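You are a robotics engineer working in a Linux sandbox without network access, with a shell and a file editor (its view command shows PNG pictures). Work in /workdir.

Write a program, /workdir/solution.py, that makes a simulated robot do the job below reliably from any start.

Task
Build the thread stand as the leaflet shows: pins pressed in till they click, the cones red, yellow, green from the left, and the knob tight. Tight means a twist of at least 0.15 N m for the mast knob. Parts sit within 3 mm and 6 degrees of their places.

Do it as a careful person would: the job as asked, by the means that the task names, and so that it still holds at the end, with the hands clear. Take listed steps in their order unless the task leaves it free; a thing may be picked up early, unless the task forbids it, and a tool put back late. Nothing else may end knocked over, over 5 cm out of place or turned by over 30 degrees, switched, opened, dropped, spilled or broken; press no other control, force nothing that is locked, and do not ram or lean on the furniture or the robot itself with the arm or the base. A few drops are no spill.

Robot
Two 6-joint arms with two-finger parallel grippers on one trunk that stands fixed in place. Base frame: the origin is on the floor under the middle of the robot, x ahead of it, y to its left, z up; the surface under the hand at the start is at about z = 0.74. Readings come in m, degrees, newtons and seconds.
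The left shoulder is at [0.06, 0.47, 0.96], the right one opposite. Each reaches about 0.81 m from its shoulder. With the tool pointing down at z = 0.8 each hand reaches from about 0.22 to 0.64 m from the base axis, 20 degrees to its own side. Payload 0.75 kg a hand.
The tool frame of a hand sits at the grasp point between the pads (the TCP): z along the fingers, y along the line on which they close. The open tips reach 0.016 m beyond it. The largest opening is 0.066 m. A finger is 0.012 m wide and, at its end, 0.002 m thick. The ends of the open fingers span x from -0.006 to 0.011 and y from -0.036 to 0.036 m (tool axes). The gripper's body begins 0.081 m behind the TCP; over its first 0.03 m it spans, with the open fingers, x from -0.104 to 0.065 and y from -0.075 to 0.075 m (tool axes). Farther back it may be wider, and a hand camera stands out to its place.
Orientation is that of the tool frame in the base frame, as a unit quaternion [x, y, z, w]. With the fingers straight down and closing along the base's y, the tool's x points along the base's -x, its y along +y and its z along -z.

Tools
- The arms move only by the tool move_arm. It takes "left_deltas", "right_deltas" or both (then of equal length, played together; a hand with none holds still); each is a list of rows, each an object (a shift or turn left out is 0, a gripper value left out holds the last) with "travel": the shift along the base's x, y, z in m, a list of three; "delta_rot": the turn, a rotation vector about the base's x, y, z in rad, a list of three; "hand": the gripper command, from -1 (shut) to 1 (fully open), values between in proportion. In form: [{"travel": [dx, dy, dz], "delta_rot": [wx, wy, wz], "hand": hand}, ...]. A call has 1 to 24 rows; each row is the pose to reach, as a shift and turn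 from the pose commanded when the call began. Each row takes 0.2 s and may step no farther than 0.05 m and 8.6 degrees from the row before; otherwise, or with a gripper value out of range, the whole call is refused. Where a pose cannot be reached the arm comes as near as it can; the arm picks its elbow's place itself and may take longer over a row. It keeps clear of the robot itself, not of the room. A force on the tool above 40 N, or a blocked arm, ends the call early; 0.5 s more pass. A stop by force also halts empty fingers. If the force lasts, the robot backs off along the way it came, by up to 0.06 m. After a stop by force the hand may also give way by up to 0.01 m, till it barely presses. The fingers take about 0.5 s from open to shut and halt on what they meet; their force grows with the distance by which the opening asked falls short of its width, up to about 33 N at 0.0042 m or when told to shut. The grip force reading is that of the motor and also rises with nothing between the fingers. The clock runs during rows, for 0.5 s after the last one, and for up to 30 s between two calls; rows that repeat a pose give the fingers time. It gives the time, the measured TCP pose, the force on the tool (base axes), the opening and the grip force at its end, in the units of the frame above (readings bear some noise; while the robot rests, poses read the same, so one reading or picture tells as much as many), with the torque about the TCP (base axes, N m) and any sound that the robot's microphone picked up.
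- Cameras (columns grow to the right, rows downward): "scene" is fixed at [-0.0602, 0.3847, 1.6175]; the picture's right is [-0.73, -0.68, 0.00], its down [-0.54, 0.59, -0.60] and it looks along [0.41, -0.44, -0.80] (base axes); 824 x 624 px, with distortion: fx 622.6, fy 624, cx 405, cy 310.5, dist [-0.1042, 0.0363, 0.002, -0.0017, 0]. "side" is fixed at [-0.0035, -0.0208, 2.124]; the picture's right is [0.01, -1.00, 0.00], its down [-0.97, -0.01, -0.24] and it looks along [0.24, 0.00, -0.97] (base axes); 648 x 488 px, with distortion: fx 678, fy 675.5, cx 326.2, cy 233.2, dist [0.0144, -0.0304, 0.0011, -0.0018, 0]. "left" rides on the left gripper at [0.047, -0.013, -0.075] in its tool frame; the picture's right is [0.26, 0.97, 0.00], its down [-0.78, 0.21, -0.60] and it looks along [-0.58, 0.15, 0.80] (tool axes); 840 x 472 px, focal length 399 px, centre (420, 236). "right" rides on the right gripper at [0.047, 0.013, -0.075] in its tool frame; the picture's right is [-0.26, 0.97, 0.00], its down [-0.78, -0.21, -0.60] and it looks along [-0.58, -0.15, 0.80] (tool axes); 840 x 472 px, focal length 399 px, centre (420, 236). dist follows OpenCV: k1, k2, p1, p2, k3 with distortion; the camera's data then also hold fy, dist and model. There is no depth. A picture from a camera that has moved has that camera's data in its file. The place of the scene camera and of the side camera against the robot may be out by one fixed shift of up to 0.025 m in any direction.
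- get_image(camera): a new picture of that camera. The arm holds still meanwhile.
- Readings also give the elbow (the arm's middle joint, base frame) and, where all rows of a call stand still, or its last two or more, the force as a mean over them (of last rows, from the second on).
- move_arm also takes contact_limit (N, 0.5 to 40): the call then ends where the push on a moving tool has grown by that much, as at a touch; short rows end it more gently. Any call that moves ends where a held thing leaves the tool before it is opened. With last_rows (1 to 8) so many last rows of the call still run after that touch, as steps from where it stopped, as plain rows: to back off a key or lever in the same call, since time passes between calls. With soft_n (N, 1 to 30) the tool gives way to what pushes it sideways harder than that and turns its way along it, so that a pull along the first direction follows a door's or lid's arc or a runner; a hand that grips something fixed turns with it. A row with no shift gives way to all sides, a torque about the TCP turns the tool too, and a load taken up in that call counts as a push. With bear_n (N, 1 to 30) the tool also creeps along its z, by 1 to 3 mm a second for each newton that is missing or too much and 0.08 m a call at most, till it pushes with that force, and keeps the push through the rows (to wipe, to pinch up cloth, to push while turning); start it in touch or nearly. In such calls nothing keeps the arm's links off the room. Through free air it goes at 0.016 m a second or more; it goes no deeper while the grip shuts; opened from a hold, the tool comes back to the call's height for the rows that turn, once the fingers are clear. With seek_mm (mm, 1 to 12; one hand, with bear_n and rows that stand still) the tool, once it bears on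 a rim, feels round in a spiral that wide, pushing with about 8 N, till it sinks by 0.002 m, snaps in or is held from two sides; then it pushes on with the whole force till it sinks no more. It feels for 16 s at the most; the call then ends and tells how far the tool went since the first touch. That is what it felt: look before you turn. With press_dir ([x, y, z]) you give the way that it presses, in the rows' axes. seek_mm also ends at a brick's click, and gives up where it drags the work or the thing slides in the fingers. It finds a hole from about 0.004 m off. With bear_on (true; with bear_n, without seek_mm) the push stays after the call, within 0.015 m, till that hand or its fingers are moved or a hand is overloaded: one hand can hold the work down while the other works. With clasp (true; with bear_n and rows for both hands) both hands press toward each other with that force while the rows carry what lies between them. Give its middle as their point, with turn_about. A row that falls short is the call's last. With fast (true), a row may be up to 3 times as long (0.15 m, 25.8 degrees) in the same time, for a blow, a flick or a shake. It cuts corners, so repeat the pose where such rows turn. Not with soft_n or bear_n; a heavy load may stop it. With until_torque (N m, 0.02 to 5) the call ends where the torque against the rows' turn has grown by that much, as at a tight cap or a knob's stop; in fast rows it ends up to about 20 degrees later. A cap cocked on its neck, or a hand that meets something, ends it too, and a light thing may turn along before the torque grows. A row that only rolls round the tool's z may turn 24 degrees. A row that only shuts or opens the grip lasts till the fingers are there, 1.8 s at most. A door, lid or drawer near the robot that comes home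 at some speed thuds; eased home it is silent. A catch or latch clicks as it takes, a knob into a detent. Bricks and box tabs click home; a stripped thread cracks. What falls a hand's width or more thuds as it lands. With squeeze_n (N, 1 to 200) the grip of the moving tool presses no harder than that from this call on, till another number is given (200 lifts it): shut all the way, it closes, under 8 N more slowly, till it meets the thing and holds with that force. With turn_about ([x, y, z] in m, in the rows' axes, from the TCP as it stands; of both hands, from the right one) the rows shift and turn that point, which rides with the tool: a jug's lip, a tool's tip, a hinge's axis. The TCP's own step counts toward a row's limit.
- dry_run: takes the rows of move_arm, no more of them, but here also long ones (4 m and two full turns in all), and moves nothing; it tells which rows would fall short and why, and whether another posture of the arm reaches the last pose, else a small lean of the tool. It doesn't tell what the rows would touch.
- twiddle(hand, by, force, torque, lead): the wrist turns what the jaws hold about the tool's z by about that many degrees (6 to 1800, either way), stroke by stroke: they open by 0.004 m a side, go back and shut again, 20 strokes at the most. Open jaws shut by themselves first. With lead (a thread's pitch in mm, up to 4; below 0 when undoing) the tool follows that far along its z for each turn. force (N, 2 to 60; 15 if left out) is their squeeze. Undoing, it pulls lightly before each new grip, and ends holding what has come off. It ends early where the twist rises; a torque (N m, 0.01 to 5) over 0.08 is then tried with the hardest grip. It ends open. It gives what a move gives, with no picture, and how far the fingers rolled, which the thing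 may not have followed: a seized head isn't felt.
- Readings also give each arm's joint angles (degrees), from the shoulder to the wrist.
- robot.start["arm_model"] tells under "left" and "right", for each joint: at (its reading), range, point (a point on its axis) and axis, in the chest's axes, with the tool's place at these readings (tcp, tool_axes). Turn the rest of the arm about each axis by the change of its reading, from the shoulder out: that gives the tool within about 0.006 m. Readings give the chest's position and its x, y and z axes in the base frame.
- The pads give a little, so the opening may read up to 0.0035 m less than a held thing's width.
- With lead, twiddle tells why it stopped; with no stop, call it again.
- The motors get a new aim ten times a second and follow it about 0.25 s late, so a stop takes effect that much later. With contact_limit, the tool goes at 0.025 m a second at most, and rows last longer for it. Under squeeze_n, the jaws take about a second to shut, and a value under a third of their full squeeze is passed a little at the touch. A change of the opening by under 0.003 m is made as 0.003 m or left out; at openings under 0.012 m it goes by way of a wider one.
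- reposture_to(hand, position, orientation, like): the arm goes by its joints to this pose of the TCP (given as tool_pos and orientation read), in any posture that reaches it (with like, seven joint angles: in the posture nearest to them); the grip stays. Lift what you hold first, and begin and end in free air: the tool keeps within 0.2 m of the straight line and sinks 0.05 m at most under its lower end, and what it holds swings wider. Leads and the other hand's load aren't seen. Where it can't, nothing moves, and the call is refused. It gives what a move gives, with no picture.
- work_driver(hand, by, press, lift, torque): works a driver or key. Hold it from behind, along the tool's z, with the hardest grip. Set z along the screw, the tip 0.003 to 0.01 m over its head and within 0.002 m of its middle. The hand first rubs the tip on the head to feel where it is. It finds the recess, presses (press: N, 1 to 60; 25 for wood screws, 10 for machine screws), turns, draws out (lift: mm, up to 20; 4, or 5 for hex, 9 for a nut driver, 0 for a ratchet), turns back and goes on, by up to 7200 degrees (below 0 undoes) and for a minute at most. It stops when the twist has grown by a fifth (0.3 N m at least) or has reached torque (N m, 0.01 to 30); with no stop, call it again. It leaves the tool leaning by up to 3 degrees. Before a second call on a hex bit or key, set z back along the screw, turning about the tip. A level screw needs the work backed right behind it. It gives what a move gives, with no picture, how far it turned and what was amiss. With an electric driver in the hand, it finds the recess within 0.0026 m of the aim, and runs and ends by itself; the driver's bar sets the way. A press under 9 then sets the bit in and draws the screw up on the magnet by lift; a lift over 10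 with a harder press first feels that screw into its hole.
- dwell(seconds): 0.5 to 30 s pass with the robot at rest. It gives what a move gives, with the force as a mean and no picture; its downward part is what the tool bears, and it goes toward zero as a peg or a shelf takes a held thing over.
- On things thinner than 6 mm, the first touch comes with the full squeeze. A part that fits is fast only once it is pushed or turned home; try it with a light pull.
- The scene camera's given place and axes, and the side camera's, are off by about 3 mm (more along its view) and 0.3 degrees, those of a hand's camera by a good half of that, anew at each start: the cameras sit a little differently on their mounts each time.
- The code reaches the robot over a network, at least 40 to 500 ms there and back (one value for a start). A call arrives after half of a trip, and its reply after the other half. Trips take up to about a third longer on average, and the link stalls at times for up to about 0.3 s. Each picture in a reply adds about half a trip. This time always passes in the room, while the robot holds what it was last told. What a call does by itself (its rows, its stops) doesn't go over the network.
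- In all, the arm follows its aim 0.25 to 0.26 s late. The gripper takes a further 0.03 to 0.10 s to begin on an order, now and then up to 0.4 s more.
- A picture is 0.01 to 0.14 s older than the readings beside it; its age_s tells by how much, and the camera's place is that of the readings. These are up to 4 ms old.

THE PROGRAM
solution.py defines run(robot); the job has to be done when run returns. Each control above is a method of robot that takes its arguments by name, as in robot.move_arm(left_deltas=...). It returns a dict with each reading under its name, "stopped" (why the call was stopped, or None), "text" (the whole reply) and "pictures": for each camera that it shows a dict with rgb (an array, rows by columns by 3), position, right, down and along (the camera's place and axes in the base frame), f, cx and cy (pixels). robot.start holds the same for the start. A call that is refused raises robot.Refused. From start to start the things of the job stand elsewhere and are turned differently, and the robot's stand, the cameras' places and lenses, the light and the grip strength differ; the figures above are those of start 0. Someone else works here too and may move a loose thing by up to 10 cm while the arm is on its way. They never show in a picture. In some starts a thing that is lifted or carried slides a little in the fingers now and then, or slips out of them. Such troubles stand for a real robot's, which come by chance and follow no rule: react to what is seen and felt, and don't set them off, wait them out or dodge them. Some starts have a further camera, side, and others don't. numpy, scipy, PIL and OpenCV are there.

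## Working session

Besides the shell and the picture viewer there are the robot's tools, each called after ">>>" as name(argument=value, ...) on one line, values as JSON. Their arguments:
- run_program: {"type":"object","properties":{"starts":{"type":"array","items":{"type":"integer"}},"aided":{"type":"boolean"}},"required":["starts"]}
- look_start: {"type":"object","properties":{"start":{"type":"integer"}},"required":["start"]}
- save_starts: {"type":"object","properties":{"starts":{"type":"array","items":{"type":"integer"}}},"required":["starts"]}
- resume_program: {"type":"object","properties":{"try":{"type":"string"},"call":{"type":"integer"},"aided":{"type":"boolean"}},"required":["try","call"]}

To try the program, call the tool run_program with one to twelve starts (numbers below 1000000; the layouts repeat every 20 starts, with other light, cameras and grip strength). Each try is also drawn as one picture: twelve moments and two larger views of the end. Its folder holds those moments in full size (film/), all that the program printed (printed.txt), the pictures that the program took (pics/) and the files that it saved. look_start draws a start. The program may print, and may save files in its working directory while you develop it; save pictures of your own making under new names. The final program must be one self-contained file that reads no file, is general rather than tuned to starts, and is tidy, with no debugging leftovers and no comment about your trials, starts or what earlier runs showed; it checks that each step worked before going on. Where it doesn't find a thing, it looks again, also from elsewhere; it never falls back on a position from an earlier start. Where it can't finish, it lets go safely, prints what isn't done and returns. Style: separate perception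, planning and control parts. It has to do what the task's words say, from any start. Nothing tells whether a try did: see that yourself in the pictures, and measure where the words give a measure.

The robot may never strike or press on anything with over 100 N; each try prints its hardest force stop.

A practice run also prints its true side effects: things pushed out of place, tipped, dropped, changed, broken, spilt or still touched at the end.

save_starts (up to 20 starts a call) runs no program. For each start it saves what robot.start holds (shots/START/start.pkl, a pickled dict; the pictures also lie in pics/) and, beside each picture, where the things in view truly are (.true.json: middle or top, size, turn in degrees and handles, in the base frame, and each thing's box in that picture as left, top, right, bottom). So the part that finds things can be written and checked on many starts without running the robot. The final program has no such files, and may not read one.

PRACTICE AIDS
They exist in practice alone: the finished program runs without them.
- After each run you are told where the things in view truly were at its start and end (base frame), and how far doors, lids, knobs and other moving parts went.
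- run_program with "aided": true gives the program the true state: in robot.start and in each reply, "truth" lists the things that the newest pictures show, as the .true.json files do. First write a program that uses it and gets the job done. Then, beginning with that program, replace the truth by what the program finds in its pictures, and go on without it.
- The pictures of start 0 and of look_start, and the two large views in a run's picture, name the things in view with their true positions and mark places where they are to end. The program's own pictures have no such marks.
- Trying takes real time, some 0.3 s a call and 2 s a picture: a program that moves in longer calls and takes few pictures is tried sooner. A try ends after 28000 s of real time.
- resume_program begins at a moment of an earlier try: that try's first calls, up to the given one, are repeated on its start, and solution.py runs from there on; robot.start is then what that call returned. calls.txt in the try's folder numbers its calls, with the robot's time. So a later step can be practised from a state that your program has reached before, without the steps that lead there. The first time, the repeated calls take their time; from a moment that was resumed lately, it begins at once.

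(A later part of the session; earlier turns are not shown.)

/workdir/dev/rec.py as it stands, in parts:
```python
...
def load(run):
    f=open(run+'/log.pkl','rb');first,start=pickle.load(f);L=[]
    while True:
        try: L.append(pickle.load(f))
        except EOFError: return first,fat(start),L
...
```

```bash
cd /workdir; cat src/80_steps.py
```

```text
# ==================================================================================================
# Handling parts
# ==================================================================================================

SQUEEZE = {"cone": 20}                    # newtons, for what does not bear the full grip
TIGHT = 0.24                              # N m; well over what is asked, since the torque is read coarsely
PITCH, MOST_TURNS = 1 * MM, 14            # of the knob's thread
# For the parts that slide on, in millimetres: how far aside they may start, how far past the first
# touch the last rim lies behind them, and by what steps they are lowered from there.
SLIDING = {"holder": (1.2, 9, 6), "cone": (4, 9, 6), "mast": (0.7, 9, 6), "thread guide": (0.7, 16, 2),
           "knob": (0.7, 4, 2)}


def doubt_about(point, part, shift, angle, frame=np.eye(4)):
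    """The covariance of a part's pose if it may have shifted, and turned about a point, along a frame's axes."""
    to_part = lever(part.place - point) @ np.kron(np.eye(2), frame[:3, :3])
    return to_part @ spread(shift, angle) @ to_part.T


def sight(work, views, part, doubt):
    """Looks for a part near where it is thought to be; notes its pose and tells whether it is there."""
    fit = fit_near(work.screened(views, part), part.kind, part.pose, doubt)
    is_side_on = any(abs(unit(part.place - view.eye) @ part.pose[:3, 2]) < 0.7 for view in views)
    if part.may_be_swapped and is_side_on:
        fit, part.may_be_swapped = right_way_up(views, fit), len(views) < 3
    dbg("   sight", part.name, round(match(fit), 2), fit.expected, gap(fit.pose, part.pose) / TWIST_UNITS, [int(v.is_placed) for v in views], show(views, part.kind, fit.pose))  # DEBUG
    if match(fit) > 0.45:
        part.pose = fit.pose
    return match(fit) > 0.45


def confirm(work, views, part, doubt):
    """Measures a part that no hand holds, and gives it up for lost if it is not there."""
    if not sight(work, views, part, doubt):
        part.lose()
        raise Setback(f"the {part.name} is not where it should be")


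def take_hold(work, transfer):
    """Takes a close look at a part and grips it."""
    hand, part, grasp = transfer.hand, transfer.part, transfer.grasp
    in_part = inverse(transfer.source.nearest(part.pose)) @ transfer.pick
    work.rest(work.other(hand))
    hand.set_fingers(FULL_OPENING)
    work.reach(hand, backed(part.pose @ in_part))
    confirm(work, [work.look(hand)], part, spread(2, 1.5) if part.depth else RESTING)
    tool = part.pose @ in_part
    if norm(gap(tool, transfer.pick)[3:]) > 20 * DEG:
        raise Setback(f"the {part.name} lies otherwise than it seemed to")
    hand.set_fingers(grasp.opening)
    hand.glide(backed(tool, 50 * MM))
    hand.approach(tool, PINCH, -tool[:3, 2], 1.5 * MM)
    hand.set_fingers(0, SQUEEZE.get(part.kind.name, 200))
    dbg("   width", hand.opening, "hold err", gap(inverse(hand.tool) @ part.pose, inverse(in_part)) / TWIST_UNITS)  # DEBUG
    if not hand.grips(grasp):
        part.lose()
        raise Setback(f"the fingers closed to {hand.opening / MM:.0f} mm on the {part.name}")
    hold = inverse(hand.tool) @ part.pose
    hand.grasp, hand.hold = grasp, shifted(hold, (inverse(in_part) - hold)[1, 3] * Y)


def pick(work, transfer):
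    hand, part = transfer.hand, transfer.part
    take_hold(work, transfer)
    hand.load, hand.origin, hand.first_hold = part, part.seat, hand.hold
    hand.glide(hand.origin.raised(hand.tool), 7 * MM)


def watch(work, hand, targets, tools, count=2):
    """Pictures by the other hand, from different sides, of some points beside a hand's working poses."""
    watcher = work.other(hand)
    watcher.set_fingers(FULL_OPENING)
    in_use = [swollen(solid, 12 * MM) for tool in tools for solid in gripper_solids(tool, FULL_OPENING)]
    body = gripper_solids(tools[0], hand.opening)
    screens = [swollen(solid, -2 * MM) for solid in work.things(hand.load) + body[:1] + body[2:]]
    screens = [solid for solid in screens if distances(targets, [solid]).min() > 0]
    centre, across, sights, views = np.mean(targets, axis=0), tools[0][:3, 1], [], []

    def merit(v):
        way = unit(centre - v.eye)
        flat = unit(way[:2])
        fresh = 1 - abs(flat @ sights[0]) ** 2 if sights else abs(flat @ unit(across[:2]))
        return (3 * np.mean(~blocked(v.eye, targets, screens)) + 1.5 * fresh - 1.2 * abs(way[2] + 0.3)
                - 5 * norm(centre - v.eye) - watcher.arm.strain(v.q))

    choice = [v for distance in (0.17, 0.21, 0.26, 0.33) for v in vantages(
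        watcher.arm, centre, distance, watcher.points(), work.things() + in_use, (0, 15, 30, 45))]
    for _ in range(count):
        for best in sorted(choice, key=merit, reverse=True)[:8]:
            path = clear_path(watcher.arm, watcher.q, best.q, watcher.points(), work.obstacles(watcher))
            if path is not None:
                watcher.move(path, 42 * MM)
                views.append(work.look(watcher))
                sights.append(unit((centre - best.eye)[:2]))
                break
    if not views:
        raise Setback(f"the {watcher.name} hand finds no place to watch from")
    return views


def bring(work, hand, seat, tool):
    """Carries a part to over its seat, and measures how it lies in the fingers and where the seat is."""
    part, before = hand.load, hand.hold
    part.goal = seat
    work.reach(hand, seat.raised(tool))
    targets = seat.place + np.outer(seat.depth + np.array([1, 6, 14, 22, 30]) * MM, seat.axis)
    views = watch(work, hand, targets, [*seat.moves(tool), tool]) + [work.look(hand)]
    doubt = doubt_about(carry(hand.tool, PINCH), part, [3, 0.6, 3], [1.2, 5, 1.2], hand.tool)
    if not (sight(work, views, part, doubt) or sight(work, views, part, 9 * doubt)):
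        raise Setback(f"the {part.name} does not show in the fingers")
    hand.hold = inverse(hand.tool) @ part.pose
    base = seat.base
    if base:                              # it can lean in its hole, and mostly stands upright
        base.pose = base.home.nearest(base.pose)
        sight(work, views, base, doubt_about(base.place + PEG_LENGTH * Z, base, 0.4, [1.5, 1.5, 0.1]))
    if norm(gap(hand.hold, before)[3:]) > 8 * DEG:
        raise Setback(f"the {part.name} has turned in the fingers")


def search_offsets(count):
    """Level offsets around a place, the nearest first."""
    return [0.6 * MM * np.sqrt(i) * turn(Z * 2.4 * i) @ X for i in range(count)]


def enter(hand, seat, stages, slack=0.7 * MM, tries=6):
    """Lowers a held part past the first touch, trying beside the spot if it meets a rim.

    Each stage is a depth that it has to reach, and the force allowed for that. Returns the tool
    pose for the seated part.
    """
    point, target = hand.hold[:3, 3], seat.tool(hand)
    for offset in search_offsets(tries):
        goal = shifted(target, offset)
        hand.approach(shifted(goal, (seat.depth + 3 * MM) * seat.axis), point, tolerance=slack)
        dbg("    peck", offset / MM, -hand.miss(goal, point) / MM, hand.force)  # DEBUG
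        floors = [(seat.depth - lead, force) for lead, force in stages]
        if all(hand.lower(goal, point, floor, force, axis=seat.axis) < floor for floor, force in floors):
            return goal
        hand.ease()
    raise Setback(f"the {hand.load.name} does not go on")


def let_go(hand, seat):
    """Opens the fingers and backs them off the part."""
    part = hand.load
    hand.ease()
    part.pose, part.depth, hand.load = hand.tool @ hand.hold, seat.depth, None
    hand.set_fingers(hand.grasp.opening)
    hand.back_off()
    hand.set_fingers(FULL_OPENING)


def inspect(work, part, guess, doubt):
    """Measures a part that has just been let go, with both hands' cameras."""
    part.pose = guess
    confirm(work, [work.look(hand) for hand in work.hands], part, doubt)


def set_down(work, hand, seat):
    """Sets a held part down on a flat place, and measures how it has come to rest."""
    part, tool, point = hand.load, seat.tool(hand), hand.hold[:3, 3]
    hand.glide(shifted(tool, 16 * MM * Z), 8 * MM)
    hand.lower(tool, point, -10 * MM, 4, 3 * MM)
    let_go(hand, seat)
    inspect(work, part, shifted(seat.nearest(part.pose), (part.place - seat.place) * [1, 1, 0]), RESTING)


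# ---- the ways of fitting ---------------------------------------------------------------------------

def press_on(work, pin, seat):
    """Presses on the top of a pin with shut fingertips, and measures how it stands then."""
    top = carry(pin.pose, PIN_LENGTH * Z)
    options = []
    for hand in work.hands:
        for tilt in np.radians([-3, 3, 8, 15, 22, 30]):
            point = TIP + 4 * MM * X * np.clip((tilt + 3 * DEG) / (8 * DEG), 0, 1)
            tool = tool_at(top, attitude(hand.arm.outward(top), tilt), point)
            posture = best_posture(hand.arm, [tool], lambda t: [shifted(t, LIFT * Z)], 0, work.things(pin))
            if posture.tool is not None:
                options.append((posture.cost + ((tilt + 3 * DEG) / (20 * DEG)) ** 2, hand, tool, point))
    if not options:
        raise Setback("no hand reaches the top of the pin")
    _, hand, tool, point = min(options, key=lambda option: option[0])
    dbg("   press_on", hand.name, hand.arm.joints(tool) / DEG)  # DEBUG
    work.rest(work.other(hand))
    hand.set_fingers(0)
    work.reach(hand, shifted(tool, LIFT * Z))
    hand.approach(shifted(tool, 3.5 * MM * Z), point)
    if abs(hand.lower(tool, point, -3 * MM, 4)) < 3 * MM:
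        hand.press(shifted(hand.tool, (seat.place - top) * [1, 1, 0]), point, 35)
    hand.ease()
    hand.glide(shifted(hand.tool, LIFT * Z), 8 * MM)
    hand.set_fingers(FULL_OPENING)
    targets = carry(pin.pose, np.outer([20, 40, 60, 80], Z) * MM)
    views = [work.look(hand)] + watch(work, hand, targets, [hand.tool], 1)
    confirm(work, views, pin, doubt_about(pin.place, pin, [0.5, 0.5, 3], 2.5))


def wedge_in(work, hand, seat):
    """Pushes a pin into its hole as far as the grip on it allows."""
    pin = hand.load
    work.link.sounds.clear()
    goal = enter(hand, seat, [(1.1 * MM, 7), (3.6 * MM, 13)], tries=3)
    hand.lower(goal, hand.hold[:3, 3], 5.3 * MM, 12)
    let_go(hand, seat)
    wedged = 0 if work.link.heard(*CLICKS) else 4.5 * MM
    inspect(work, pin, shifted(seat.nearest(pin.pose), wedged * Z), spread([0.5, 0.5, 1.5], 2.5))


def click_in(work, pin, seat):
    """Presses on a wedged pin till it clicks."""
    for _ in range(3):
        if not work.link.heard(*CLICKS):
            press_on(work, pin, seat)
    if not work.link.heard(*CLICKS):
        raise Setback("the pin does not click")


def slide_on(work, hand, seat):
    """Lowers a part onto a pin or the mast, or into the socket, till it rests."""
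    part, point = hand.load, hand.hold[:3, 3]
    slack, lead, step = np.array(SLIDING[part.kind.name]) * MM
    goal = enter(hand, seat, [(lead, 4.5)], slack)
    height = hand.lower(goal, point, -6 * MM, 4.5, step, seat.axis)
    if part.kind is CONE:                 # it has play on its holder, and bearing down shifts it
        hand.approach(shifted(goal, (height + MM) * seat.axis), point)
    let_go(hand, seat)
    guess = shifted(seat.nearest(part.pose), height * seat.axis * (part.kind is KNOB))
    inspect(work, part, guess, spread([1, 1, 3], 2))


class Wrench:
    """A hand that has taken hold of the knob on its stud, and turns it stroke by stroke."""

    HOP = 12 * MM                                         # by which it rises for the way back

    def __init__(self, work, knob, seat):
        site = Site(seat._replace(swing=30 * DEG), work.things(knob))
        route = plan_direct(work.hands, knob, site, site)
        if route is None:
            raise Setback("no hand can turn the knob")
        take_hold(work, route.transfers[0])
        hand = route.transfers[0].hand
        self.hand, self.seat, self.tool = hand, seat, seat.tool(hand)
        self.grip = carry(hand.hold, KNOB_HEIGHT / 2 * Z)
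        cones = [solid for part in work.fitted if part.kind is CONE for solid in part.solids]
        self.start, self.end = swing_range(hand.arm, self.tool, seat, work.fixtures() + cones)
        self.height = 0                                   # of the knob over its seat

    def swing(self, angle, step, lift=0, **options):
        goal = shifted(self.seat.turned(self.tool, angle), (max(self.height, 0) + lift) * self.seat.axis)
        self.hand.move(straight_path(self.hand.arm, self.hand.tool, goal, self.grip), step, **options)
        return goal

    def stroke(self, step):
        """Turns the knob clockwise, and tells whether the torque has risen."""
        try:
            self.swing(self.end, step, until_torque=TIGHT)
        except Stopped as stop:
            if "torque" not in str(stop):
                raise
            return True
        self.height -= PITCH * (self.start - self.end) / (2 * np.pi)
        return False

    def regrip(self):
        """Opens the fingers, swings them back well above the guide, and grips the knob again."""
        self.hand.set_fingers(FULL_OPENING)
        self.hand.glide(shifted(self.hand.tool, self.HOP * self.seat.axis), 8 * MM)
        self.swing(self.start, 40 * MM, self.HOP)
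        goal = self.swing(self.start, 8 * MM)
        for _ in range(3):
            if norm(self.hand.miss(goal, self.grip)) > 2.5 * MM:
                self.hand.steer(goal, self.grip)
        self.hand.set_fingers(0)
        if not self.hand.grips(self.hand.grasp):
            raise Setback("the fingers have lost the knob")

    def tighten(self):
        """Presses the knob on and turns it till the torque has stopped two of the last three strokes."""
        self.height, stops = self.hand.lower(self.tool, self.hand.hold[:3, 3], 0, 3, axis=self.seat.axis), []
        dbg("   arc", self.start / DEG, self.end / DEG, self.height / MM)  # DEBUG
        for _ in range(int(MOST_TURNS * 2 * np.pi / (self.start - self.end))):
            stops.append(self.stroke(12 * MM if any(stops[-1:]) else 35 * MM))
            dbg("    stroke", int(stops[-1]), round(self.height / MM, 1), self.hand.link.reading[self.hand.name + "_wrist_torque"], -self.hand.miss(self.tool, self.grip) / MM, tload(self.hand, KNOB), tload(self.hand, GUIDE))  # DEBUG
            if self.hand.link.heard("crack"):
                raise DeadEnd("the knob's thread has cracked")
            if sum(stops[-3:]) == 2:
                return
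            self.regrip()
        raise Setback("the knob does not get tight")

    def square_up(self, aside, angle):
        """Takes out a shift and a turn of the mast's top, within the play of its socket, and lets go."""
        hand, back = self.hand, np.clip(-angle, -4 * DEG, 4 * DEG)
        goal = shifted(swung(hand.tool, carry(hand.tool, self.grip), back * Z), -aside)
        hand.move(straight_path(hand.arm, hand.tool, goal, self.grip))
        for _ in range(3):
            if norm(hand.miss(goal, self.grip)[:2]) > 0.8 * MM:
                hand.steer(goal, self.grip)
        hand.set_fingers(FULL_OPENING)
        hand.back_off()


def measure_top(work, hand, knob):
    """Measures the mast and what is on it; returns how far the guide is shifted aside and turned."""
    mast, guide = knob.home.base, work.fitted[-1]
    targets = carry(mast.pose, np.outer([100, 130, 160, 180, 200], Z) * MM)
    views = watch(work, hand, targets, [hand.tool, backed(hand.tool)]) + [work.look(hand)]
    mast.pose = pose(mast.home.place, turn(Z * heading(mast.pose)))
    sight(work, views, mast, doubt_about((mast.place + SOCKET) / 2, mast, 0.3, [1, 1, 2]))
    guide.pose, knob.pose = guide.home.pose, knob.home.pose
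    if not (sight(work, views, guide, spread([1.5, 1.5, 0.7], [1, 1, 2]))
            and sight(work, views, knob, spread([1.5, 1.5, 2], 1))):
        raise Setback("the top of the mast cannot be made out")
    dbg("   top", (guide.place - SOCKET)[:2] / MM, round(heading(guide.pose) / DEG, 1), (knob.place - guide.place) / MM, tload(hand, KNOB), tload(hand, GUIDE))  # DEBUG
    return (guide.place - SOCKET) * [1, 1, 0], heading(guide.pose)


def screw_tight(work, knob, seat):
    """Turns the knob that sits on the stud till it is tight, and squares the mast up again."""
    guide = work.fitted[-1]
    for attempt in range(3):
        wrench = Wrench(work, knob, seat)
        if attempt == 0:
            wrench.tighten()
        wrench.square_up(*measure_top(work, wrench.hand, knob))
        aside, angle = measure_top(work, wrench.hand, knob)
        if (knob.place - guide.place)[2] > GUIDE_HEIGHT + 2 * MM:
            raise Setback("the knob has stopped short of the guide")
        if max(norm(aside), norm(aside + angle * EYES[1][0] / 2 * Y)) < 2 * MM and abs(angle) < 3.5 * DEG:
            return
    raise Setback("the mast does not stand straight")
```

```bash
cd /workdir; cat > /tmp/q.py <<'E'
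import sys;sys.path.insert(0,'/workdir/dev')
import rec,numpy as np
first,start,L=rec.load('runs/055_start62')
last=None
for n,nm,a,r in L:
    if n<970: continue
    T=r.get('truth') or []
    s=''
    for t in T:
        if t.get('name') in('thread guide','square mast'):
            s+=' '+t['name'][:8]+str([t.get(k) for k in('middle','top','turn') if k in t])
    if (nm=='get_image' and s and s!=last) or r.get('stopped') or 'thud' in r['text'] : print(n,nm,a if nm=='get_image' else list(a),r.get('left_tool_pos'),r.get('right_tool_pos'),r.get('stopped'),s, 'THUD' if 'thud' in r['text'] else '')
    if nm=='get_image' and s: last=s
print(T[:2])
E
python /tmp/q.py | cut -c1-260; cat src/40_planning.py | sed -n 1,200p
```

```text
972 get_image {'camera': 'left'} None None None  square m[] thread g[] 
1063 move_arm ['left_deltas'] [0.5058, 0.3802, 0.9294] [0.2905, -0.4071, 1.1116] None  square m[] thread g[] THUD
[{'name': 'cone holder', 'centre': [0.41, 0.163, 0.784], 'size': [0.039, 0.039, 0.03], 'yaw': 98.0, 'tilt': 5, 'foot_top_z': [0.767, 0.801]}, {'name': 'serger cone', 'centre': [0.405, 0.162, 0.821], 'size': [0.056, 0.056, 0.105], 'yaw': 60.0, 'tilt': 5, 'foot_


# ==================================================================================================
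# Planning: postures, clear paths and places to look from
# ==================================================================================================

DOWN = np.diag([-1.0, 1.0, -1.0])


def attitude(bearing, tilt):
    """The tool's rotation with the fingers leaning by `tilt` from straight down toward `bearing`."""
    return turn(Z * bearing) @ turn(-Y * tilt) @ DOWN


def tool_at(point, rotation, tool_point):
    """The tool pose that brings a point of the tool frame to a point in the room."""
    return pose(point - rotation @ tool_point, rotation)


def clearance(points, solids):
    """The least distance between some points and some solids, up to as much as is of interest."""
    least, across = 25 * MM, np.transpose(points).copy()
    for solid in solids:
        centre, reach = solid.pose[:3, 3], np.abs(solid.pose[:3, :3]) @ solid.half + max(least, 0)
        near = np.all([np.abs(across[axis] - centre[axis]) < reach[axis] for axis in range(3)], 0)
        if near.any():
            least = min(least, distances(points[near], [solid]).min())
    return least


class Arm:
    """An arm as the planner knows it: read joint angles against true poses in the stand frame."""

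    LOWEST = np.radians([-120, -80, 37, -110, 15, -168])
    HIGHEST = np.radians([120, 65, 150, 110, 120, 168])
    SLACK = np.radians([20, 4.5, 10, 30, 5, 6])           # by which a move may pass these on its way

    def __init__(self, name, calibration):
        self.name, self.calibration, self.chain = name, calibration, calibration.chains[name]

    @property
    def shoulder(self):
        return carry(self.calibration.frame(self.name), self.chain.points[1])

    @property
    def mount(self):
        return self.calibration.mount(self.name)

    def bend(self, q):
        return self.calibration.bend(self.name, self.chain.weight_torques(q))

    def tool(self, q):
        return self.calibration.frame(self.name) @ self.chain.forward(q + self.bend(q))

    def joints(self, tool, slack=0.0):
        """The joint angles for a tool pose, or None if they pass the working range and a share of its slack."""
        q = self.chain.solve(inverse(self.calibration.frame(self.name)) @ tool)
        low, high = self.LOWEST - slack * self.SLACK, self.HIGHEST + slack * self.SLACK
        if q is None or (q < low - 0.2).any() or (q > high + 0.2).any():
            return None
        q = q - self.bend(q)
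        return q if ((q > low) & (q < high)).all() else None

    def strain(self, q):
        """Grows from 0 toward 1 for each joint that nears the end of its working range."""
        room = np.minimum(q - self.LOWEST, self.HIGHEST - q) / np.radians([10, 10, 14, 50, 25, 40])
        return (np.maximum(1 - room, 0) ** 2).sum()

    def outward(self, point):
        """The bearing from the shoulder to a point."""
        return np.arctan2(*(point - self.shoulder)[1::-1])


def straight_path(arm, start, goal, pivot=(0, 0, 0)):
    """Joint angles that take a point of the tool along a straight line, or None."""
    start, goal = start @ pose(pivot), goal @ pose(pivot)
    twist = gap(goal, start)
    count = int(2 + norm(twist[:3]) / (8 * MM) + norm(twist[3:]) / (4 * DEG))
    path = [arm.joints(nudged(start, part * twist) @ inverse(pose(pivot)), 1)
            for part in np.linspace(0, 1, count)[1:]]
    return None if any(q is None for q in path) else np.array(path)


# Turns of the joints by which a path may bend. The plain ones lift the arm and draw it in.
PLAIN_DETOURS = np.radians([(0, -lift - draw, draw, 0, lift, 0) for lift, draw in (
    (0, 0), (4, 0), (8, 0), (14, 0), (22, 0), (22, 25), (32, 0), (32, 30), (45, 30))])
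ODD_DETOURS = np.radians(np.random.default_rng(0).normal([0, -28, 5, 0, 20, 0], [8, 8, 14, 12, 14, 12], (60, 6)))


def clear_path(arm, start, goal, points, solids, detours=PLAIN_DETOURS, margin=14 * MM):
    """Joint angles that take the points of a hand from one posture to another past the solids, or None.

    The path makes the first of some detours that is clear. Near its two ends it may be as tight as
    they are themselves.
    """
    def room(q):
        return clearance(carry(arm.tool(q), points), solids)

    at_ends = [min(room(q), margin) - 2 * MM for q in (start, goal)]
    for detour in detours:
        parts = np.linspace(0, 1, max(25, int(norm(detour) / (0.8 * DEG))))
        ease = np.clip(np.minimum(parts, 1 - parts) / 0.2, 0, 1)
        allowed = (1 - ease) * np.where(parts < 0.5, *at_ends) + ease * margin
        along = np.clip((parts - 0.12) / 0.76, 0, 1) if detour.any() else parts
        path = np.clip(start + np.outer(along, goal - start) + np.outer(ease, detour),
                       arm.LOWEST - arm.SLACK, arm.HIGHEST + arm.SLACK)
        if all(room(q) > least for q, least in zip(path[1:-1], allowed[1:-1])):
            return path
    return None


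Vantage = namedtuple("Vantage", "q tool eye")


def vantages(arm, point, distance, points, solids, tilts=(-30, -15, 0, 15, 30, 45)):
    """Clear postures from which the hand's camera sees a point between the open fingers."""
    camera = arm.mount[:3, 3]
    sight = camera + distance * unit(TIP - camera)
    found = []
    for bearing in arm.outward(point) + np.radians(np.arange(-120, 121, 20)):
        for tilt in np.radians(tilts):
            tool = tool_at(point, attitude(bearing, tilt), sight)
            q = arm.joints(tool)
            if q is not None and clearance(carry(tool, points), solids) > 20 * MM:
                found.append(Vantage(q, tool, carry(tool, camera)))
    return found


# ---- grasps ---------------------------------------------------------------------------------------

PINCH = np.array([3.5, 0, 13]) * MM       # the middle of the patch with which the fingers hold
LIFT = 28 * MM                            # by which a part is first raised straight up
HOVER = 14 * MM                           # over the height at which a part would first touch

# `tool` is the tool's pose in the part's frame, `width` the part's where it is held, `opening`
# that of the fingers on their way to it, and `cost` grows as the grasp gets less sure.
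Grasp = namedtuple("Grasp", "tool width opening cost")
Posture = namedtuple("Posture", "cost tool")
Transfer = namedtuple("Transfer", "hand part grasp source pick seat place")
Route = namedtuple("Route", "cost transfers")


class Seat(namedtuple("Seat", "base offset depth repeat swing", defaults=[0])):
    """Where a part is or is to be put: the part that it goes on (or None) and its pose on that, how
    far it is lowered from the first touch, the turn after which it sits the same (0 for any), and
    how far the hand must be free to turn it either way."""

    @property
    def pose(self):
        return self.offset if self.base is None else self.base.pose @ self.offset

    @property
    def place(self):
        return self.pose[:3, 3]

    @property
    def axis(self):
        """The way in which a part is lifted off."""
        return self.base.pose[:3, 2] if self.base else Z

    def turned(self, t, angle):
        return swung(t, self.place, self.pose[:3, 2] * angle)

    def poses(self):
        return [self.turned(self.pose, angle) for angle in np.arange(0, 2 * np.pi - 1e-6, self.repeat or 15 * DEG)]

    def nearest(self, near):
        """The way of sitting here that is nearest to a pose."""
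        angle = rotvec(self.pose[:3, :3].T @ near[:3, :3])[2]
        return self.turned(self.pose, angle - wrapped(angle, self.repeat) if self.repeat else angle)

    def misfit(self, t):
        """By what distance and angle a pose is off."""
        error = gap(t, self.nearest(t))
        return norm(error[:3]), norm(error[3:])

    def tool(self, hand):
        """The tool pose with which a hand's load sits here."""
        return self.nearest(hand.tool @ hand.hold) @ inverse(hand.hold)

    def raised(self, tool):
        return shifted(tool, max(self.depth + HOVER, LIFT) * self.axis)

    def moves(self, tool):
        """The poses that a hand must reach from one in which it holds a part here."""
        swings = [self.turned(tool, sign * self.swing) for sign in (1, -1) if self.swing]
        return [self.raised(tool), backed(tool)] + swings


def grasps(points, tilts, width, room, bearings=(0,), best_tilt=0):
    """Ways to hold a part at some points, of which the first is the surest; lengths in millimetres.

    The fingers hold so shy that their leaning tips do not stand out past the part's foot, nor, if
    they lean far enough to take it lying, past its side.
    """
    def grasp(rank, point, bearing, tilt):
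        cosine, sine, overhang = np.cos(tilt * DEG), abs(np.sin(tilt * DEG)), (TIP - PINCH)[2] / MM
        lowest = 1.3 + overhang * cosine + 5 * sine
        shy = max(1.3 + overhang * sine + 5 * abs(cosine) - width / 2, 0) / sine if abs(tilt) > 35 else 0
        tool = tool_at(np.maximum(point, [-999, -999, lowest]) * MM, attitude(bearing * DEG, tilt * DEG),
```

```bash
cd /workdir; cat > /tmp/q.py <<'E'
import sys;sys.path.insert(0,'/workdir/dev')
import rec,numpy as np
first,start,L=rec.load('runs/055_start62')
last=None
for n,nm,a,r in L:
    if n<970 or n>1075: continue
    T=r.get('truth') or []
    s=''
    for t in T:
        if t.get('name') in('thread guide','square mast'):
            s+=' '+t['name'][:8]+str([t.get(k) for k in('centre','yaw','tilt') if k in t])
    if (s and s!=last) or r.get('stopped') or 'thud' in r['text'] or 1055<n<1066 and nm!='get_image': print(n,nm,a if nm=='get_image' else list(a),r.get('left_tool_pos'),r.get('right_tool_pos'),r.get('stopped'),s, 'THUD' if 'thud' in r['text'] else '')
    if s: last=s
E
python /tmp/q.py | cut -c1-260; cat src/10_kit.py; sed -n 200,400p src/40_planning.py
```

```text
970 move_arm ['left_deltas'] [0.3872, 0.1729, 1.054] [0.4661, 0.0485, 0.9987] None  square m[[0.465, 0.08, 0.868], 90.0, 0] thread g[[0.437, 0.083, 0.989], -90.0, 1] 
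971 move_arm ['left_deltas'] [0.481, 0.1855, 1.0306] [0.4661, 0.0486, 0.9984] None  square m[[0.465, 0.08, 0.868], 90.0, 0] thread g[[0.437, 0.084, 0.989], -90.0, 1] 
974 move_arm ['right_deltas'] [0.4815, 0.1854, 1.0298] [0.464, 0.0446, 0.9892] None  square m[[0.465, 0.08, 0.868], 90.0, 0] thread g[[0.435, 0.08, 0.981], -90.0, 1] 
975 move_arm ['right_deltas', 'squeeze_n'] [0.4816, 0.1854, 1.0296] [0.4631, 0.0441, 0.9895] None  square m[[0.465, 0.08, 0.868], 90.0, 0] thread g[[0.439, 0.08, 0.952], -91.0, 27] 
1057 move_arm ['left_deltas'] [0.4273, 0.1045, 0.9552] [0.2907, -0.4071, 1.1102] None  square m[[0.465, 0.077, 0.868], 90.0, 2] thread g[[0.439, 0.072, 0.952], -88.0, 28] 
1059 move_arm ['left_deltas'] [0.3831, 0.1861, 0.9548] [0.2906, -0.4071, 1.1109] None  square m[[0.462, 0.084, 0.868], 90.0, 4] thread g[[0.429, 0.097, 0.959], -103.0, 11] 
1061 move_arm ['left_deltas'] [0.2894, 0.1982, 0.9737] [0.2906, -0.4072, 1.1114] None  square m[[0.389, 0.155, 0.941], 77.0, 42] thread g[[0.332, 0.189, 0.997], -55.0, 45] 
1063 move_arm ['left_deltas'] [0.5058, 0.3802, 0.9294] [0.2905, -0.4071, 1.1116] None  square m[[0.48, 0.093, 0.878], 103.0, 7] thread g[[0.412, 0.199, 0.774], -77.0, 5] THUD
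1065 move_arm ['left_deltas'] [0.4722, 0.3306, 0.9558] [0.2905, -0.4071, 1.1118] None  square m[[0.48, 0.093, 0.878], 103.0, 7] thread g[[0.412, 0.199, 0.774], -77.0, 5] 


# ==================================================================================================
# The shapes of the kit and of the grippers
# ==================================================================================================

BOARD_HEIGHT = 0.749                      # of the board's top over the floor
TABLE_TOP = -9 * MM
BOARD_MIDDLE = np.array([8.2, 0, -0.6]) * MM
BOARD_HALF = np.array([165, 400]) * MM
PLATE_HALF = np.array([64, 135]) * MM
PLATE_TOP = 15.6 * MM
HOLES = [np.array([-20 * MM, y * MM, PLATE_TOP]) for y in (85, 0, -85)]       # from the left
HOLE_RADIUS = 4.15 * MM
RACK_HOLES = [np.array([-102, y, 3.3]) * MM for y in (-200, -260, -320)]      # their floors
SOCKET = np.array([43, 0, 45.7]) * MM
SOCKET_OUTER, SOCKET_INNER = 12.45 * MM, 9 * MM                               # half widths

# One finger in the tool frame, with y counted outward from the face that grips.
FINGER_EDGES = np.array([[[-1.43, -0.05, 16.25], [-14.54, 3.58, -20]],
                         [[-1.43, -0.05, 16.25], [8.5, -0.02, 16.27]],
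                         [[8.8, 5.03, 12.3], [14.54, 16.08, -15]]]) * MM
FINGER_HULLS = [np.array([[-1.5, 0, 16.3], [8.5, 0, 16.3], [8.5, 3, 16.3], [-31, 8, -66],
                          [-31, 45, -66], [21, 29, -47], [21, 5, -47]]) * MM,
                np.array([[28, 5, -44], [32, 6, -50], [29, 24, -45], [33, 25, -51], [20, 7, -59],
                          [20, 27, -59], [0, 9, -68], [0, 30, -68], [18, 5, -42],
                          [20, 27, -44]]) * MM]
TIP = np.array([3.5, 0, 16.25]) * MM      # between the ends of the fingers
FULL_OPENING = 66 * MM
GRIPPER_BOXES = np.array([[[-104, -75, -111], [65, 75, -81]], [[-104, -45, -150], [45, 45, -111]],
                          [[-45, -45, -240], [45, 45, -150]]]) * MM

# A box, or a cylinder about its z axis, by the pose of its middle and its half sizes.
Solid = namedtuple("Solid", "pose half is_round")


def box(low, high, frame=np.eye(4)):
    low, high = np.asarray(low, float), np.asarray(high, float)
    return Solid(frame @ pose((low + high) / 2), (high - low) / 2, False)


def cylinder(radius, bottom, top):
    return Solid(pose(Z * (bottom + top) / 2), np.array([radius, radius, (top - bottom) / 2]), True)


def stepped(*steps):
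    """Cylinders on one foot, each by its radius and height in millimetres."""
    return [cylinder(radius * MM, 0, height * MM) for radius, height in steps]


def surface_points(solid, step):
    """Points all over a solid's surface."""
    axes = [np.linspace(-half, half, int(np.ceil(2 * half / step)) + 1) for half in solid.half]
    if solid.is_round:
        points = np.vstack([ring(z * Z, solid.half[0], 12)[:, :3] for z in axes[2]])
    else:
        points = np.stack(np.meshgrid(*axes), -1).reshape(-1, 3)
        points = points[np.isclose(np.abs(points), solid.half).any(1)]
    return carry(solid.pose, points)


def finger_points(points, sign, opening):
    return points * [1, sign, 1] + sign * opening / 2 * Y


@lru_cache(64)
def gripper_points(opening):
    """Points all over a gripper, in its tool frame."""
    parts = np.linspace(0, 1, 9)[:, None, None]
    hull = FINGER_HULLS[0]
    finger = np.vstack([((1 - parts) * hull[[0, 1, 2, 2, 0]] + parts * hull[[3, 6, 4, 5, 4]]).reshape(-1, 3),
                        FINGER_HULLS[1]])
    return np.vstack([finger_points(finger, sign, opening) for sign in (1, -1)]
                     + [surface_points(box(*corners), step * MM)
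                        for corners, step in zip(GRIPPER_BOXES, (16, 30, 30))])


def gripper_solids(tool, opening):
    fingers = [box([-33 * MM, -opening / 2 - 45 * MM, -81 * MM], [33 * MM, opening / 2 + 45 * MM, -15 * MM], tool),
               box([-14 * MM, -opening / 2 - 16 * MM, -15 * MM], [15 * MM, opening / 2 + 16 * MM, TIP[2]], tool)]
    return fingers + [box(*corners, tool) for corners in GRIPPER_BOXES]


# The low things that parts rest on, and on which the fingers may close in: the table, the board,
# the plate and the blocks around it, the rack for the pins and the two rails.
RESTS = [box(*np.array(corners) * MM) for corners in (
    [(-400, -900, -200), (600, 900, -9)], [(-157, -400, -100), (173, 400, 0)], [(-64, -135, 0), (64, 135, 15.6)],
    [(-71, -134, 0), (71, -109, 10)], [(-71, 109, 0), (71, 134, 10)], [(-63, -143, 0), (63, 143, 10)],
    [(-121, -351, 0), (-83, -169, 14)], [(36, -206, 0), (149, -196, 10)], [(36, -336, 0), (149, -326, 10)])]
BOARD = RESTS[1]
BEFORE_BOARD = box([-0.6, -0.9, TABLE_TOP], [-0.165, 0.9, TABLE_TOP])
# Besides these, the arms keep off the socket and out of the space behind the board, where the
# leaflet leans, and of that beside it.
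LEAFLET = box([0, -0.23, 0], [0.2, 0.23, 0.34], pose([0.178, 0, TABLE_TOP], turn(Y * 25 * DEG)))
FIXTURES = RESTS + [box(SOCKET * X - SOCKET_OUTER * (X + Y), SOCKET + SOCKET_OUTER * (X + Y)), LEAFLET,
                    box([-0.3, 0.425, 0], [0.4, 0.9, 0.13])]
# In the robot's base frame: its own platform, and the space outside its shoulders.
SURROUNDINGS = [box([-0.4, -0.7, 0], [0.196, 0.7, 0.835]),
                box([-0.4, 0.6, 0], [1, 0.9, 2]), box([-0.4, -0.9, 0], [1, -0.6, 2])]


def camera_mount(side):
    """The nominal pose of a hand's camera in its tool frame; side is 1 for left, -1 for right."""
    along = unit([-0.5762, 0.1533 * side, 0.8028])
    right = unit([0.2565 * side, 0.9665, 0])
    right = unit(right - along * (right @ along))
    return pose([0.047, -0.01254 * side, -0.0751], np.c_[right, np.cross(along, right), along])


# An edge is sampled as rows of (point, tangent, direction that leads off the surface).
def line(a, b, outward, count):
    a, b = np.asarray(a, float), np.asarray(b, float)
    along = 0.04 + 0.92 * (np.arange(count) + 0.5) / count
    return np.hstack([a + np.outer(along, b - a), np.tile(unit(b - a), (count, 1)),
                      np.tile(outward, (count, 1))])


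def ring(centre, radius, count, start=0.0, end=2 * np.pi):
    angle = start + (np.arange(count) + 0.5) * (end - start) / count
    out = np.c_[np.cos(angle), np.sin(angle), np.zeros(count)]
    return np.hstack([centre + radius * out, np.cross(Z, out), out])


def rectangle(centre, half, step):
    """The four sides of a level rectangle."""
    hx, hy = np.broadcast_to(half, 2)
    return [line(centre + s * a - b, centre + s * a + b, unit(s * a), max(3, int(2 * norm(b) / step)))
            for a, b in ((hx * X, hy * Y), (hy * Y, hx * X)) for s in (1, -1)]


def facing(edge, eye):
    """The cosine between the wall under a sampled edge and the line of sight to it."""
    return (unit(eye - edge[:, :3]) * edge[:, 6:]).sum(1)


def prism_edges(foot, top, eye, step):
    """The edges in sight of a convex body between two level polygons, given counter-clockwise."""
    walls = unit(np.cross(np.roll(foot, -1, 0) - foot, top - foot))
    edges = [np.empty((0, 9))]
    for i, wall in enumerate(walls):
        after = (i + 1) % len(foot)
        for a, b, other in ((top[i], top[after], Z), (foot[i], foot[after], -Z), (foot[i], top[i], walls[i - 1])):
            sights = np.array([wall, other]) @ unit(eye - (a + b) / 2)
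            if sights.prod() < 0 or (sights.min() > 0.12 and wall @ other < 0.5):
                edges.append(line(a, b, unit(wall + other), max(2, int(norm(b - a) / step))))
    return np.vstack(edges)


def polygon(width, corners, height):
    """The corners of a regular polygon of a width across its flats, with a flat toward x."""
    return ring(height * Z, width / 2 / np.cos(np.pi / corners), corners)[:, :3]


def box_edges(solid, eye, step):
    foot, top = (carry(solid.pose, solid.half * [[1, 1, z], [-1, 1, z], [-1, -1, z], [1, -1, z]]) for z in (-1, 1))
    return prism_edges(foot, top, eye, step)


def flanks(bottom, top, eye, count):
    """The two straight outlines of a frustum, whose ends are given as (radius, height)."""
    (r0, z0), (r1, z1) = np.array([bottom, top]) * MM
    at_eye = r0 + (r1 - r0) * (eye[2] - z0) / (z1 - z0)
    half = np.arccos(np.clip(at_eye / max(norm(eye[:2]), 1e-6), -1, 1))
    ways = [turn(Z * (np.arctan2(eye[1], eye[0]) + sign * half)) @ X for sign in (1, -1)]
    edges = np.vstack([line(r0 * way + z0 * Z, r1 * way + z1 * Z, way, count) for way in ways])
    return edges if 0.1 < half < np.pi - 0.1 else edges[:0]


def rim(radius, height, face, eye, count):
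    """What is in sight of the rim of a round end that faces up (1) or down (-1)."""
    edge = ring(height * MM * Z, radius * MM, count)
    return edge if face * unit(eye - height * MM * Z)[2] > 0.15 else edge[facing(edge, eye) > 0.1]


def mouth(edge, eye, face=1):
    """The edge of a hole in a part's top (1) or foot (-1), if that is in sight."""
    return edge if face * unit(eye - edge[0, :3])[2] > 0.3 else edge[:0]


# ---- the parts: each has its origin in the middle of its foot, and z up as it is fitted -----------

PIN_LENGTH, PEG_LENGTH = 87 * MM, 10.3 * MM
HOLDER_HEIGHT, CONE_HEIGHT, KNOB_HEIGHT, GUIDE_HEIGHT = 30 * MM, 105 * MM, 16 * MM, 8.6 * MM
MAST_SHOULDER, MAST_STUB, MAST_LENGTH = 184.5 * MM, 192.5 * MM, 206 * MM
EYES = [np.array([-63, y, 0]) * MM for y in (85, 0, -85)]
GUIDE_BAR = box([-12 * MM, -100 * MM, 0], [12 * MM, 100 * MM, GUIDE_HEIGHT])
GUIDE_ARMS = [box(eye + [8 * MM, -3 * MM, 0], [-12 * MM, eye[1] + 3 * MM, GUIDE_HEIGHT]) for eye in EYES]
GUIDE_RINGS = [Solid(pose(eye + GUIDE_HEIGHT / 2 * Z), np.array([8 * MM, 8 * MM, GUIDE_HEIGHT / 2]), True)
               for eye in EYES]
MAST_BOXES = [box([-7 * MM, -7 * MM, 0], [7 * MM, 7 * MM, MAST_SHOULDER]),
              box([-4.7 * MM, -4.7 * MM, MAST_SHOULDER], [4.7 * MM, 4.7 * MM, MAST_STUB])]


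def pin_edges(eye):
    return [rim(3.8, 87, 1, eye, 16), flanks((6, 80), (3.8, 87), eye, 3), flanks((6, 12), (6, 80), eye, 16),
            rim(6, 10.3, -1, eye, 10), flanks((3.8, 2), (3.8, 9), eye, 3), rim(3, 0, -1, eye, 8)]


def holder_edges(eye):
    bore = polygon(12.4 * MM, 8, HOLDER_HEIGHT)
    bore = np.vstack([line(a, b, unit((a + b) * [1, 1, 0]), 2) for a, b in zip(bore, np.roll(bore, 1, 0))])
    foot, top = polygon(36.3 * MM, 8, 0), polygon(29.7 * MM, 8, HOLDER_HEIGHT)
    return [prism_edges(foot, top, eye, 3.5 * MM), mouth(bore, eye)]


def cone_edges(eye):
    return [flanks((28.1, 13), (20.65, 91), eye, 20), rim(12.65, 105, 1, eye, 20), rim(12.65, 97.3, -1, eye, 14),
            rim(24.6, 0, -1, eye, 14), mouth(ring(CONE_HEIGHT * Z, 9.7 * MM, 20), eye)]


def mast_edges(eye):
    return [box_edges(MAST_BOXES[0], eye, 4.5 * MM), box_edges(MAST_BOXES[1], eye, 2 * MM),
            flanks((2.4, 194), (2.4, 205), eye, 8)]


def guide_edges(eye):
    top = GUIDE_HEIGHT * Z
    edges = [box_edges(GUIDE_BAR, eye, 6 * MM), mouth(np.vstack(rectangle(top, 5.05 * MM, 2.5 * MM)), eye)]
    for arm, centre in zip(GUIDE_ARMS, EYES):
        lengthwise = box_edges(arm, eye, 7 * MM)
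        edges += [lengthwise[np.abs(lengthwise[:, 3]) > 0.9], ring(centre + top, 8 * MM, 10, 0.6, 2 * np.pi - 0.6),
                  mouth(ring(centre + top, 3.5 * MM, 8), eye)]
    return edges


def knob_edges(eye):
    return [rim(14.4, 16, 1, eye, 36), flanks((14.8, 5.5), (14.8, 15.5), eye, 3), rim(14.4, 5, -1, eye, 24),
            flanks((8, 0.5), (8, 4.5), eye, 2), rim(8, 0, -1, eye, 12),
            mouth(ring(KNOB_HEIGHT * Z, 2.9 * MM, 8), eye), mouth(ring(0 * Z, 2.9 * MM, 8), eye, -1)]


# `repeat` is the turn about z after which a part looks the same (0 if it is round).
Kind = namedtuple("Kind", "name solids edges repeat")

PIN = Kind("pin", [cylinder(4 * MM, 0, PIN_LENGTH), cylinder(6 * MM, PEG_LENGTH, 83 * MM)], pin_edges, 0)
HOLDER = Kind("holder", stepped((19, 15), (16.5, 30)), holder_edges, np.pi / 4)
CONE = Kind("cone", stepped((28, 35), (25.5, 58), (23, 80), (21, 96), (13, 105)), cone_edges, 0)
MAST = Kind("mast", MAST_BOXES + [cylinder(2.5 * MM, MAST_STUB, MAST_LENGTH)], mast_edges, np.pi / 2)
GUIDE = Kind("thread guide", [GUIDE_BAR] + GUIDE_ARMS + GUIDE_RINGS, guide_edges, 2 * np.pi)
KNOB = Kind("knob", [cylinder(15 * MM, 5 * MM, KNOB_HEIGHT), cylinder(8 * MM, 0, KNOB_HEIGHT)], knob_edges, 0)

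# A way for a part to rest: its pose but for place and heading, the level cuts through it by which
# it is spotted, as (height in mm, colour, whether the colour ends there), and the cost of setting
# it down so. The first of a part's stances is that in which it is laid out.
Stance = namedtuple("Stance", "pose cuts cost")


def stances(kind, colour):
    def stance(tilt, along, height, cuts, cost=np.inf):
        """Tilted by some degrees, with the point so many millimetres along its axis at a height."""
        return Stance(pose(height * MM * Z, turn(Y * tilt * DEG)) @ pose(-along * MM * Z),
                      [cut if isinstance(cut, tuple) else (cut, colour, True) for cut in cuts], cost)

    thread = [(height, colour, False) for height in (14, 50, 88)]
    return {"pin": [stance(0, 0, 3.3, [90]), stance(90, 43, 6, [7], 2.5), stance(90, 43, 15, [16]),
                    stance(90, 43, 24, [25]), stance(0, 0, 0, [86])],
            "holder": [stance(0, 0, 0, [29.5], 0.6), stance(96.3, 15, 16.4, [20], 2.5),
                       stance(180, 0, 30, [29.5])],
            "cone": [stance(0, 0, 0, thread + [(104.5, "black", True)], 0.6), stance(95.5, 52, 24.3, [30], 4)],
            "mast": [stance(90, 103, 17, [23.5, 19]), stance(90, 103, 7, [13.5, 9], 2.5)],
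            "thread guide": [stance(0, 0, 10, [18]), stance(0, 0, 0, [8], 0.6)],
            "knob": [stance(0, 0, 0, [15.5], 0.6), stance(180, 0, 16, [10.5]), stance(90, 10.5, 14.8, [18], 2.5)],
            }[kind.name]


def is_oblong(kind, t):
    """Whether a part at some pose has a heading that matters."""
    return kind is GUIDE or 0.5 < lean(t) < np.pi - 0.5


def ground(points):
    """The height of the broad flat top, of the plate, the board or the table, under some points."""
    on_plate = (np.abs(points[..., :2]) < PLATE_HALF).all(-1)
    on_board = (np.abs(points[..., :2] - BOARD_MIDDLE[:2]) < BOARD_HALF).all(-1)
    return np.select([on_plate, on_board], [PLATE_TOP, 0], TABLE_TOP)


def is_low(solid):
    return any(solid is rest for rest in RESTS)


def placed(solids, t):
    return [solid._replace(pose=t @ solid.pose) for solid in solids]


def swollen(solid, margin):
    return solid._replace(half=solid.half + margin)


def distances(points, solids):
    """The distance from each point to the nearest solid; below zero inside it."""
    least = np.ones(len(points))
    for solid in solids:
        local = np.abs(carry(inverse(solid.pose), points))
        if solid.is_round:
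            local[:, 0], local[:, 1] = np.hypot(local[:, 0], local[:, 1]), 0
        over = local - solid.half
        least = np.minimum(least, np.linalg.norm(np.maximum(over, 0), axis=1) + np.minimum(over.max(1), 0))
    return least


def blocked(eye, points, solids, swell=0.0):
    """Which points lie behind or inside a solid, as seen from a place."""
    hit = np.zeros(len(points), bool)
    for solid in solids:
        local, half = inverse(solid.pose), solid.half + swell
        start = carry(local, eye)
        run = carry(local, points) - start + 1e-12
        bounds = np.sort([(-half - start) / run, (half - start) / run], axis=0)
        if solid.is_round:
            flat = (run[:, :2] ** 2).sum(1)
            nearest = -(run[:, :2] @ start[:2]) / flat
            chord = np.sqrt(np.maximum(nearest ** 2 - (start[:2] @ start[:2] - half[0] ** 2) / flat, 0))
            bounds[:, :, :2] = np.array([nearest - chord, nearest + chord])[..., None]
        hit |= np.maximum(bounds[0].max(1), 0) < np.minimum(bounds[1].min(1), 1)
    return hit
        tool = tool_at(np.maximum(point, [-999, -999, lowest]) * MM, attitude(bearing * DEG, tilt * DEG),
                       PINCH + shy * MM * Z)
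        cost = 0.15 * rank ** 2 + min(((abs(tilt) - best_tilt) / 25) ** 2, 4.5)
        return Grasp(tool, width * MM, (width + room) * MM, cost)

    return [grasp(rank, point, bearing, sign * tilt) for rank, point in enumerate(points)
            for bearing in bearings for tilt in tilts for sign in ((1, -1) if tilt else (1,))]


LEANING = (0, 8, 15, 22, 30, 38, 45, 52)
LYING, UPENDED = (60, 75, 90), (120, 128, 135, 142)
GRASPS = {name: sorted(options, key=lambda grasp: grasp.cost) for name, options in {
    "pin": (grasps([(0, 0, 68), (0, 0, 54)], LEANING + LYING, 12, 14)
            + grasps([(0, 0, z) for z in (43, 30, 76, 18)], LYING, 12, 9)),
    "holder": grasps([(0, 0, 15)], LEANING + LYING + UPENDED, 33, 18),
    "cone": (grasps([(0, 0, 78)], LEANING[:-3], 43, 20) + grasps([(0, 0, 62)], LEANING[-3:] + LYING, 46.5, 19)
             + grasps([(0, 0, 36)], (90, 105, 120), 52, 14)),
    "mast": grasps([(0, 0, 150), (0, 0, 165), (0, 0, 135)], (45, 55, 65, 75, 90), 14, 14, best_tilt=50),
    "thread guide": [grasp for side in (1, -1) for grasp in grasps(
        [(0, side * y, 4.5) for y in (16, 23, 30, 38, 46, 54)], LEANING, 24, 14, (90, -90))],
    "knob": grasps([(0, 0, 10)], LEANING + LYING, 29, 16) + grasps([(0, 0, 8.5)], UPENDED, 29, 16)}.items()}


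def backed(tool, distance=65 * MM):
    return tool @ pose(-distance * Z)


def best_posture(arm, tools, moves, opening, solids):
    """Of some tool poses, the one that the arm reaches best and from which it is free to make some moves."""
    reached = []
    for tool in (tool for tool in tools if tool[2, 2] < -0.1):
        ends = [tool, *moves(tool)] if arm.joints(tool) is not None else [tool]
        joints = list(takewhile(lambda q: q is not None, map(arm.joints, ends)))
        if len(joints) == len(ends):
            reached.append((max(map(arm.strain, joints)) + 0.04 * abs(joints[0][5]), ends))
    points, best = gripper_points(opening), Posture(np.inf, None)
    low, high = [s for s in solids if is_low(s)], [s for s in solids if not is_low(s)]
    for strain, (tool, *ends) in sorted(reached, key=lambda option: option[0]):
        if strain > best.cost:
            break
        sweep = np.vstack([carry(tool, points)] + [carry(nudged(tool, gap(end, tool) * part), points)
                                                   for end in ends for part in (0.33, 0.66, 1)])
        room = clearance(sweep, high)
        cost = strain + 1.5 * max(1 - room / (12 * MM), 0) ** 2
        if room > 3 * MM and cost < best.cost:
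            over = clearance(sweep, low)                  # the fingers may brush these if they must
            cost += 0 if over > 0.5 * MM else 3 - 2 * over / MM
            best = Posture(cost, tool) if over > -1.5 * MM and cost < best.cost else best
    return best


class Site:
    """A seat among its surroundings, the cost of stopping there, and how the hands reach it."""

    def __init__(self, seat, solids, cost=0):
        self.seat, self.poses, self.solids, self.cost = seat, seat.poses(), solids, cost
        self.postures = {}

    def posture(self, hand, grasp):
        key = hand.name, id(grasp)
        if key not in self.postures:
            self.postures[key] = best_posture(hand.arm, [t @ grasp.tool for t in self.poses], self.seat.moves,
                                              grasp.opening, self.solids)
        return self.postures[key]


def plan_direct(hands, part, source, target, limit=np.inf):
    """The best route of one transfer from one site to another, if one costs less than a limit."""
    best, sites = None, sorted((target, source), key=lambda site: -len(site.postures))
    for grasp, hand in product(GRASPS[part.kind.name], hands):
        cost = grasp.cost + part.failures[hand.name, id(grasp)]
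        for site in sites:
            cost += site.posture(hand, grasp).cost if cost < limit else 0
        if cost < limit:
            pick, place = (site.posture(hand, grasp).tool for site in (source, target))
            transfer = Transfer(hand, part, grasp, source.seat, pick, target.seat, place)
            limit, best = cost, Route(cost, [transfer])
    return best


def plan_route(hands, part, source, target, limit, stops, relays):
    """The best route from site to site with so many stops at the most, if one costs less than a limit."""
    best = plan_direct(hands, part, source, target, limit)
    for stop in stops if relays else []:
        left = (best.cost - 0.1 if best else limit) - stop.cost
        last = plan_direct(hands, part, stop, target, left)
        first = last and plan_route(hands, part, source, stop, left - last.cost, stops, relays - 1)
        if first:
            best = Route(first.cost + stop.cost + last.cost, first.transfers + last.transfers)
    return best


def free_sites(part, solids, toward):
    """Sites on the board at which a part may be set down, those nearest to some points first."""
    cell, span = 4 * MM, 28
    x, y = np.meshgrid(np.arange(-0.152, 0.17, cell), np.arange(-0.392, 0.396, cell))
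    places = np.c_[x.ravel(), y.ravel(), np.zeros(x.size)]
    room = distances(places + 5 * MM * Z, [solid for solid in solids if solid is not BOARD])
    free = np.uint8(room > 12 * MM).reshape(x.shape)
    far = np.max([np.linalg.norm(places - point, axis=1) for point in toward], axis=0)
    body = np.vstack([surface_points(solid, cell) for solid in part.kind.solids])
    found = []
    for stance in (stance for stance in stances(part.kind, part.colour) if stance.cost < np.inf):
        oblong = is_oblong(part.kind, stance.pose)
        for yaw in np.radians(np.arange(0, 360 if oblong else 1, 15 if part.kind is GUIDE else 30)):
            turned = pose(rotation=turn(Z * yaw)) @ stance.pose
            cells = np.rint(carry(turned, body)[:, :2] / cell).astype(np.int32) + span
            footprint = cv2.fillConvexPoly(np.zeros((2 * span + 1,) * 2, np.uint8), cv2.convexHull(cells), 1)
            fits = cv2.erode(free, footprint, borderValue=0).ravel() > 0
            for _ in range(4 if oblong else 10):
                if fits.any():
                    at = np.argmin(np.where(fits, far, np.inf))
                    seat = Seat(None, shifted(turned, places[at]), 0, part.kind.repeat)
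                    found.append((stance.cost + far[at], Site(seat, solids, stance.cost)))
                    fits &= np.linalg.norm(places - places[at], axis=1) > 35 * MM
    return [site for _, site in sorted(found, key=lambda option: option[0])]


def swing_range(arm, tool, seat, solids):
    """The angles to which an open hand can turn about a seat's axis, anticlockwise and clockwise."""
    def is_free(angle):
        turned = seat.turned(tool, angle)
        q = arm.joints(turned)
        return (q is not None and arm.strain(q) < 1.2
                and clearance(carry(turned, gripper_points(FULL_OPENING)), solids) > 8 * MM)

    return [sign * max([15 * DEG, *takewhile(lambda angle: is_free(sign * angle), np.radians(range(20, 81, 5)))])
            for sign in (1, -1)]
```

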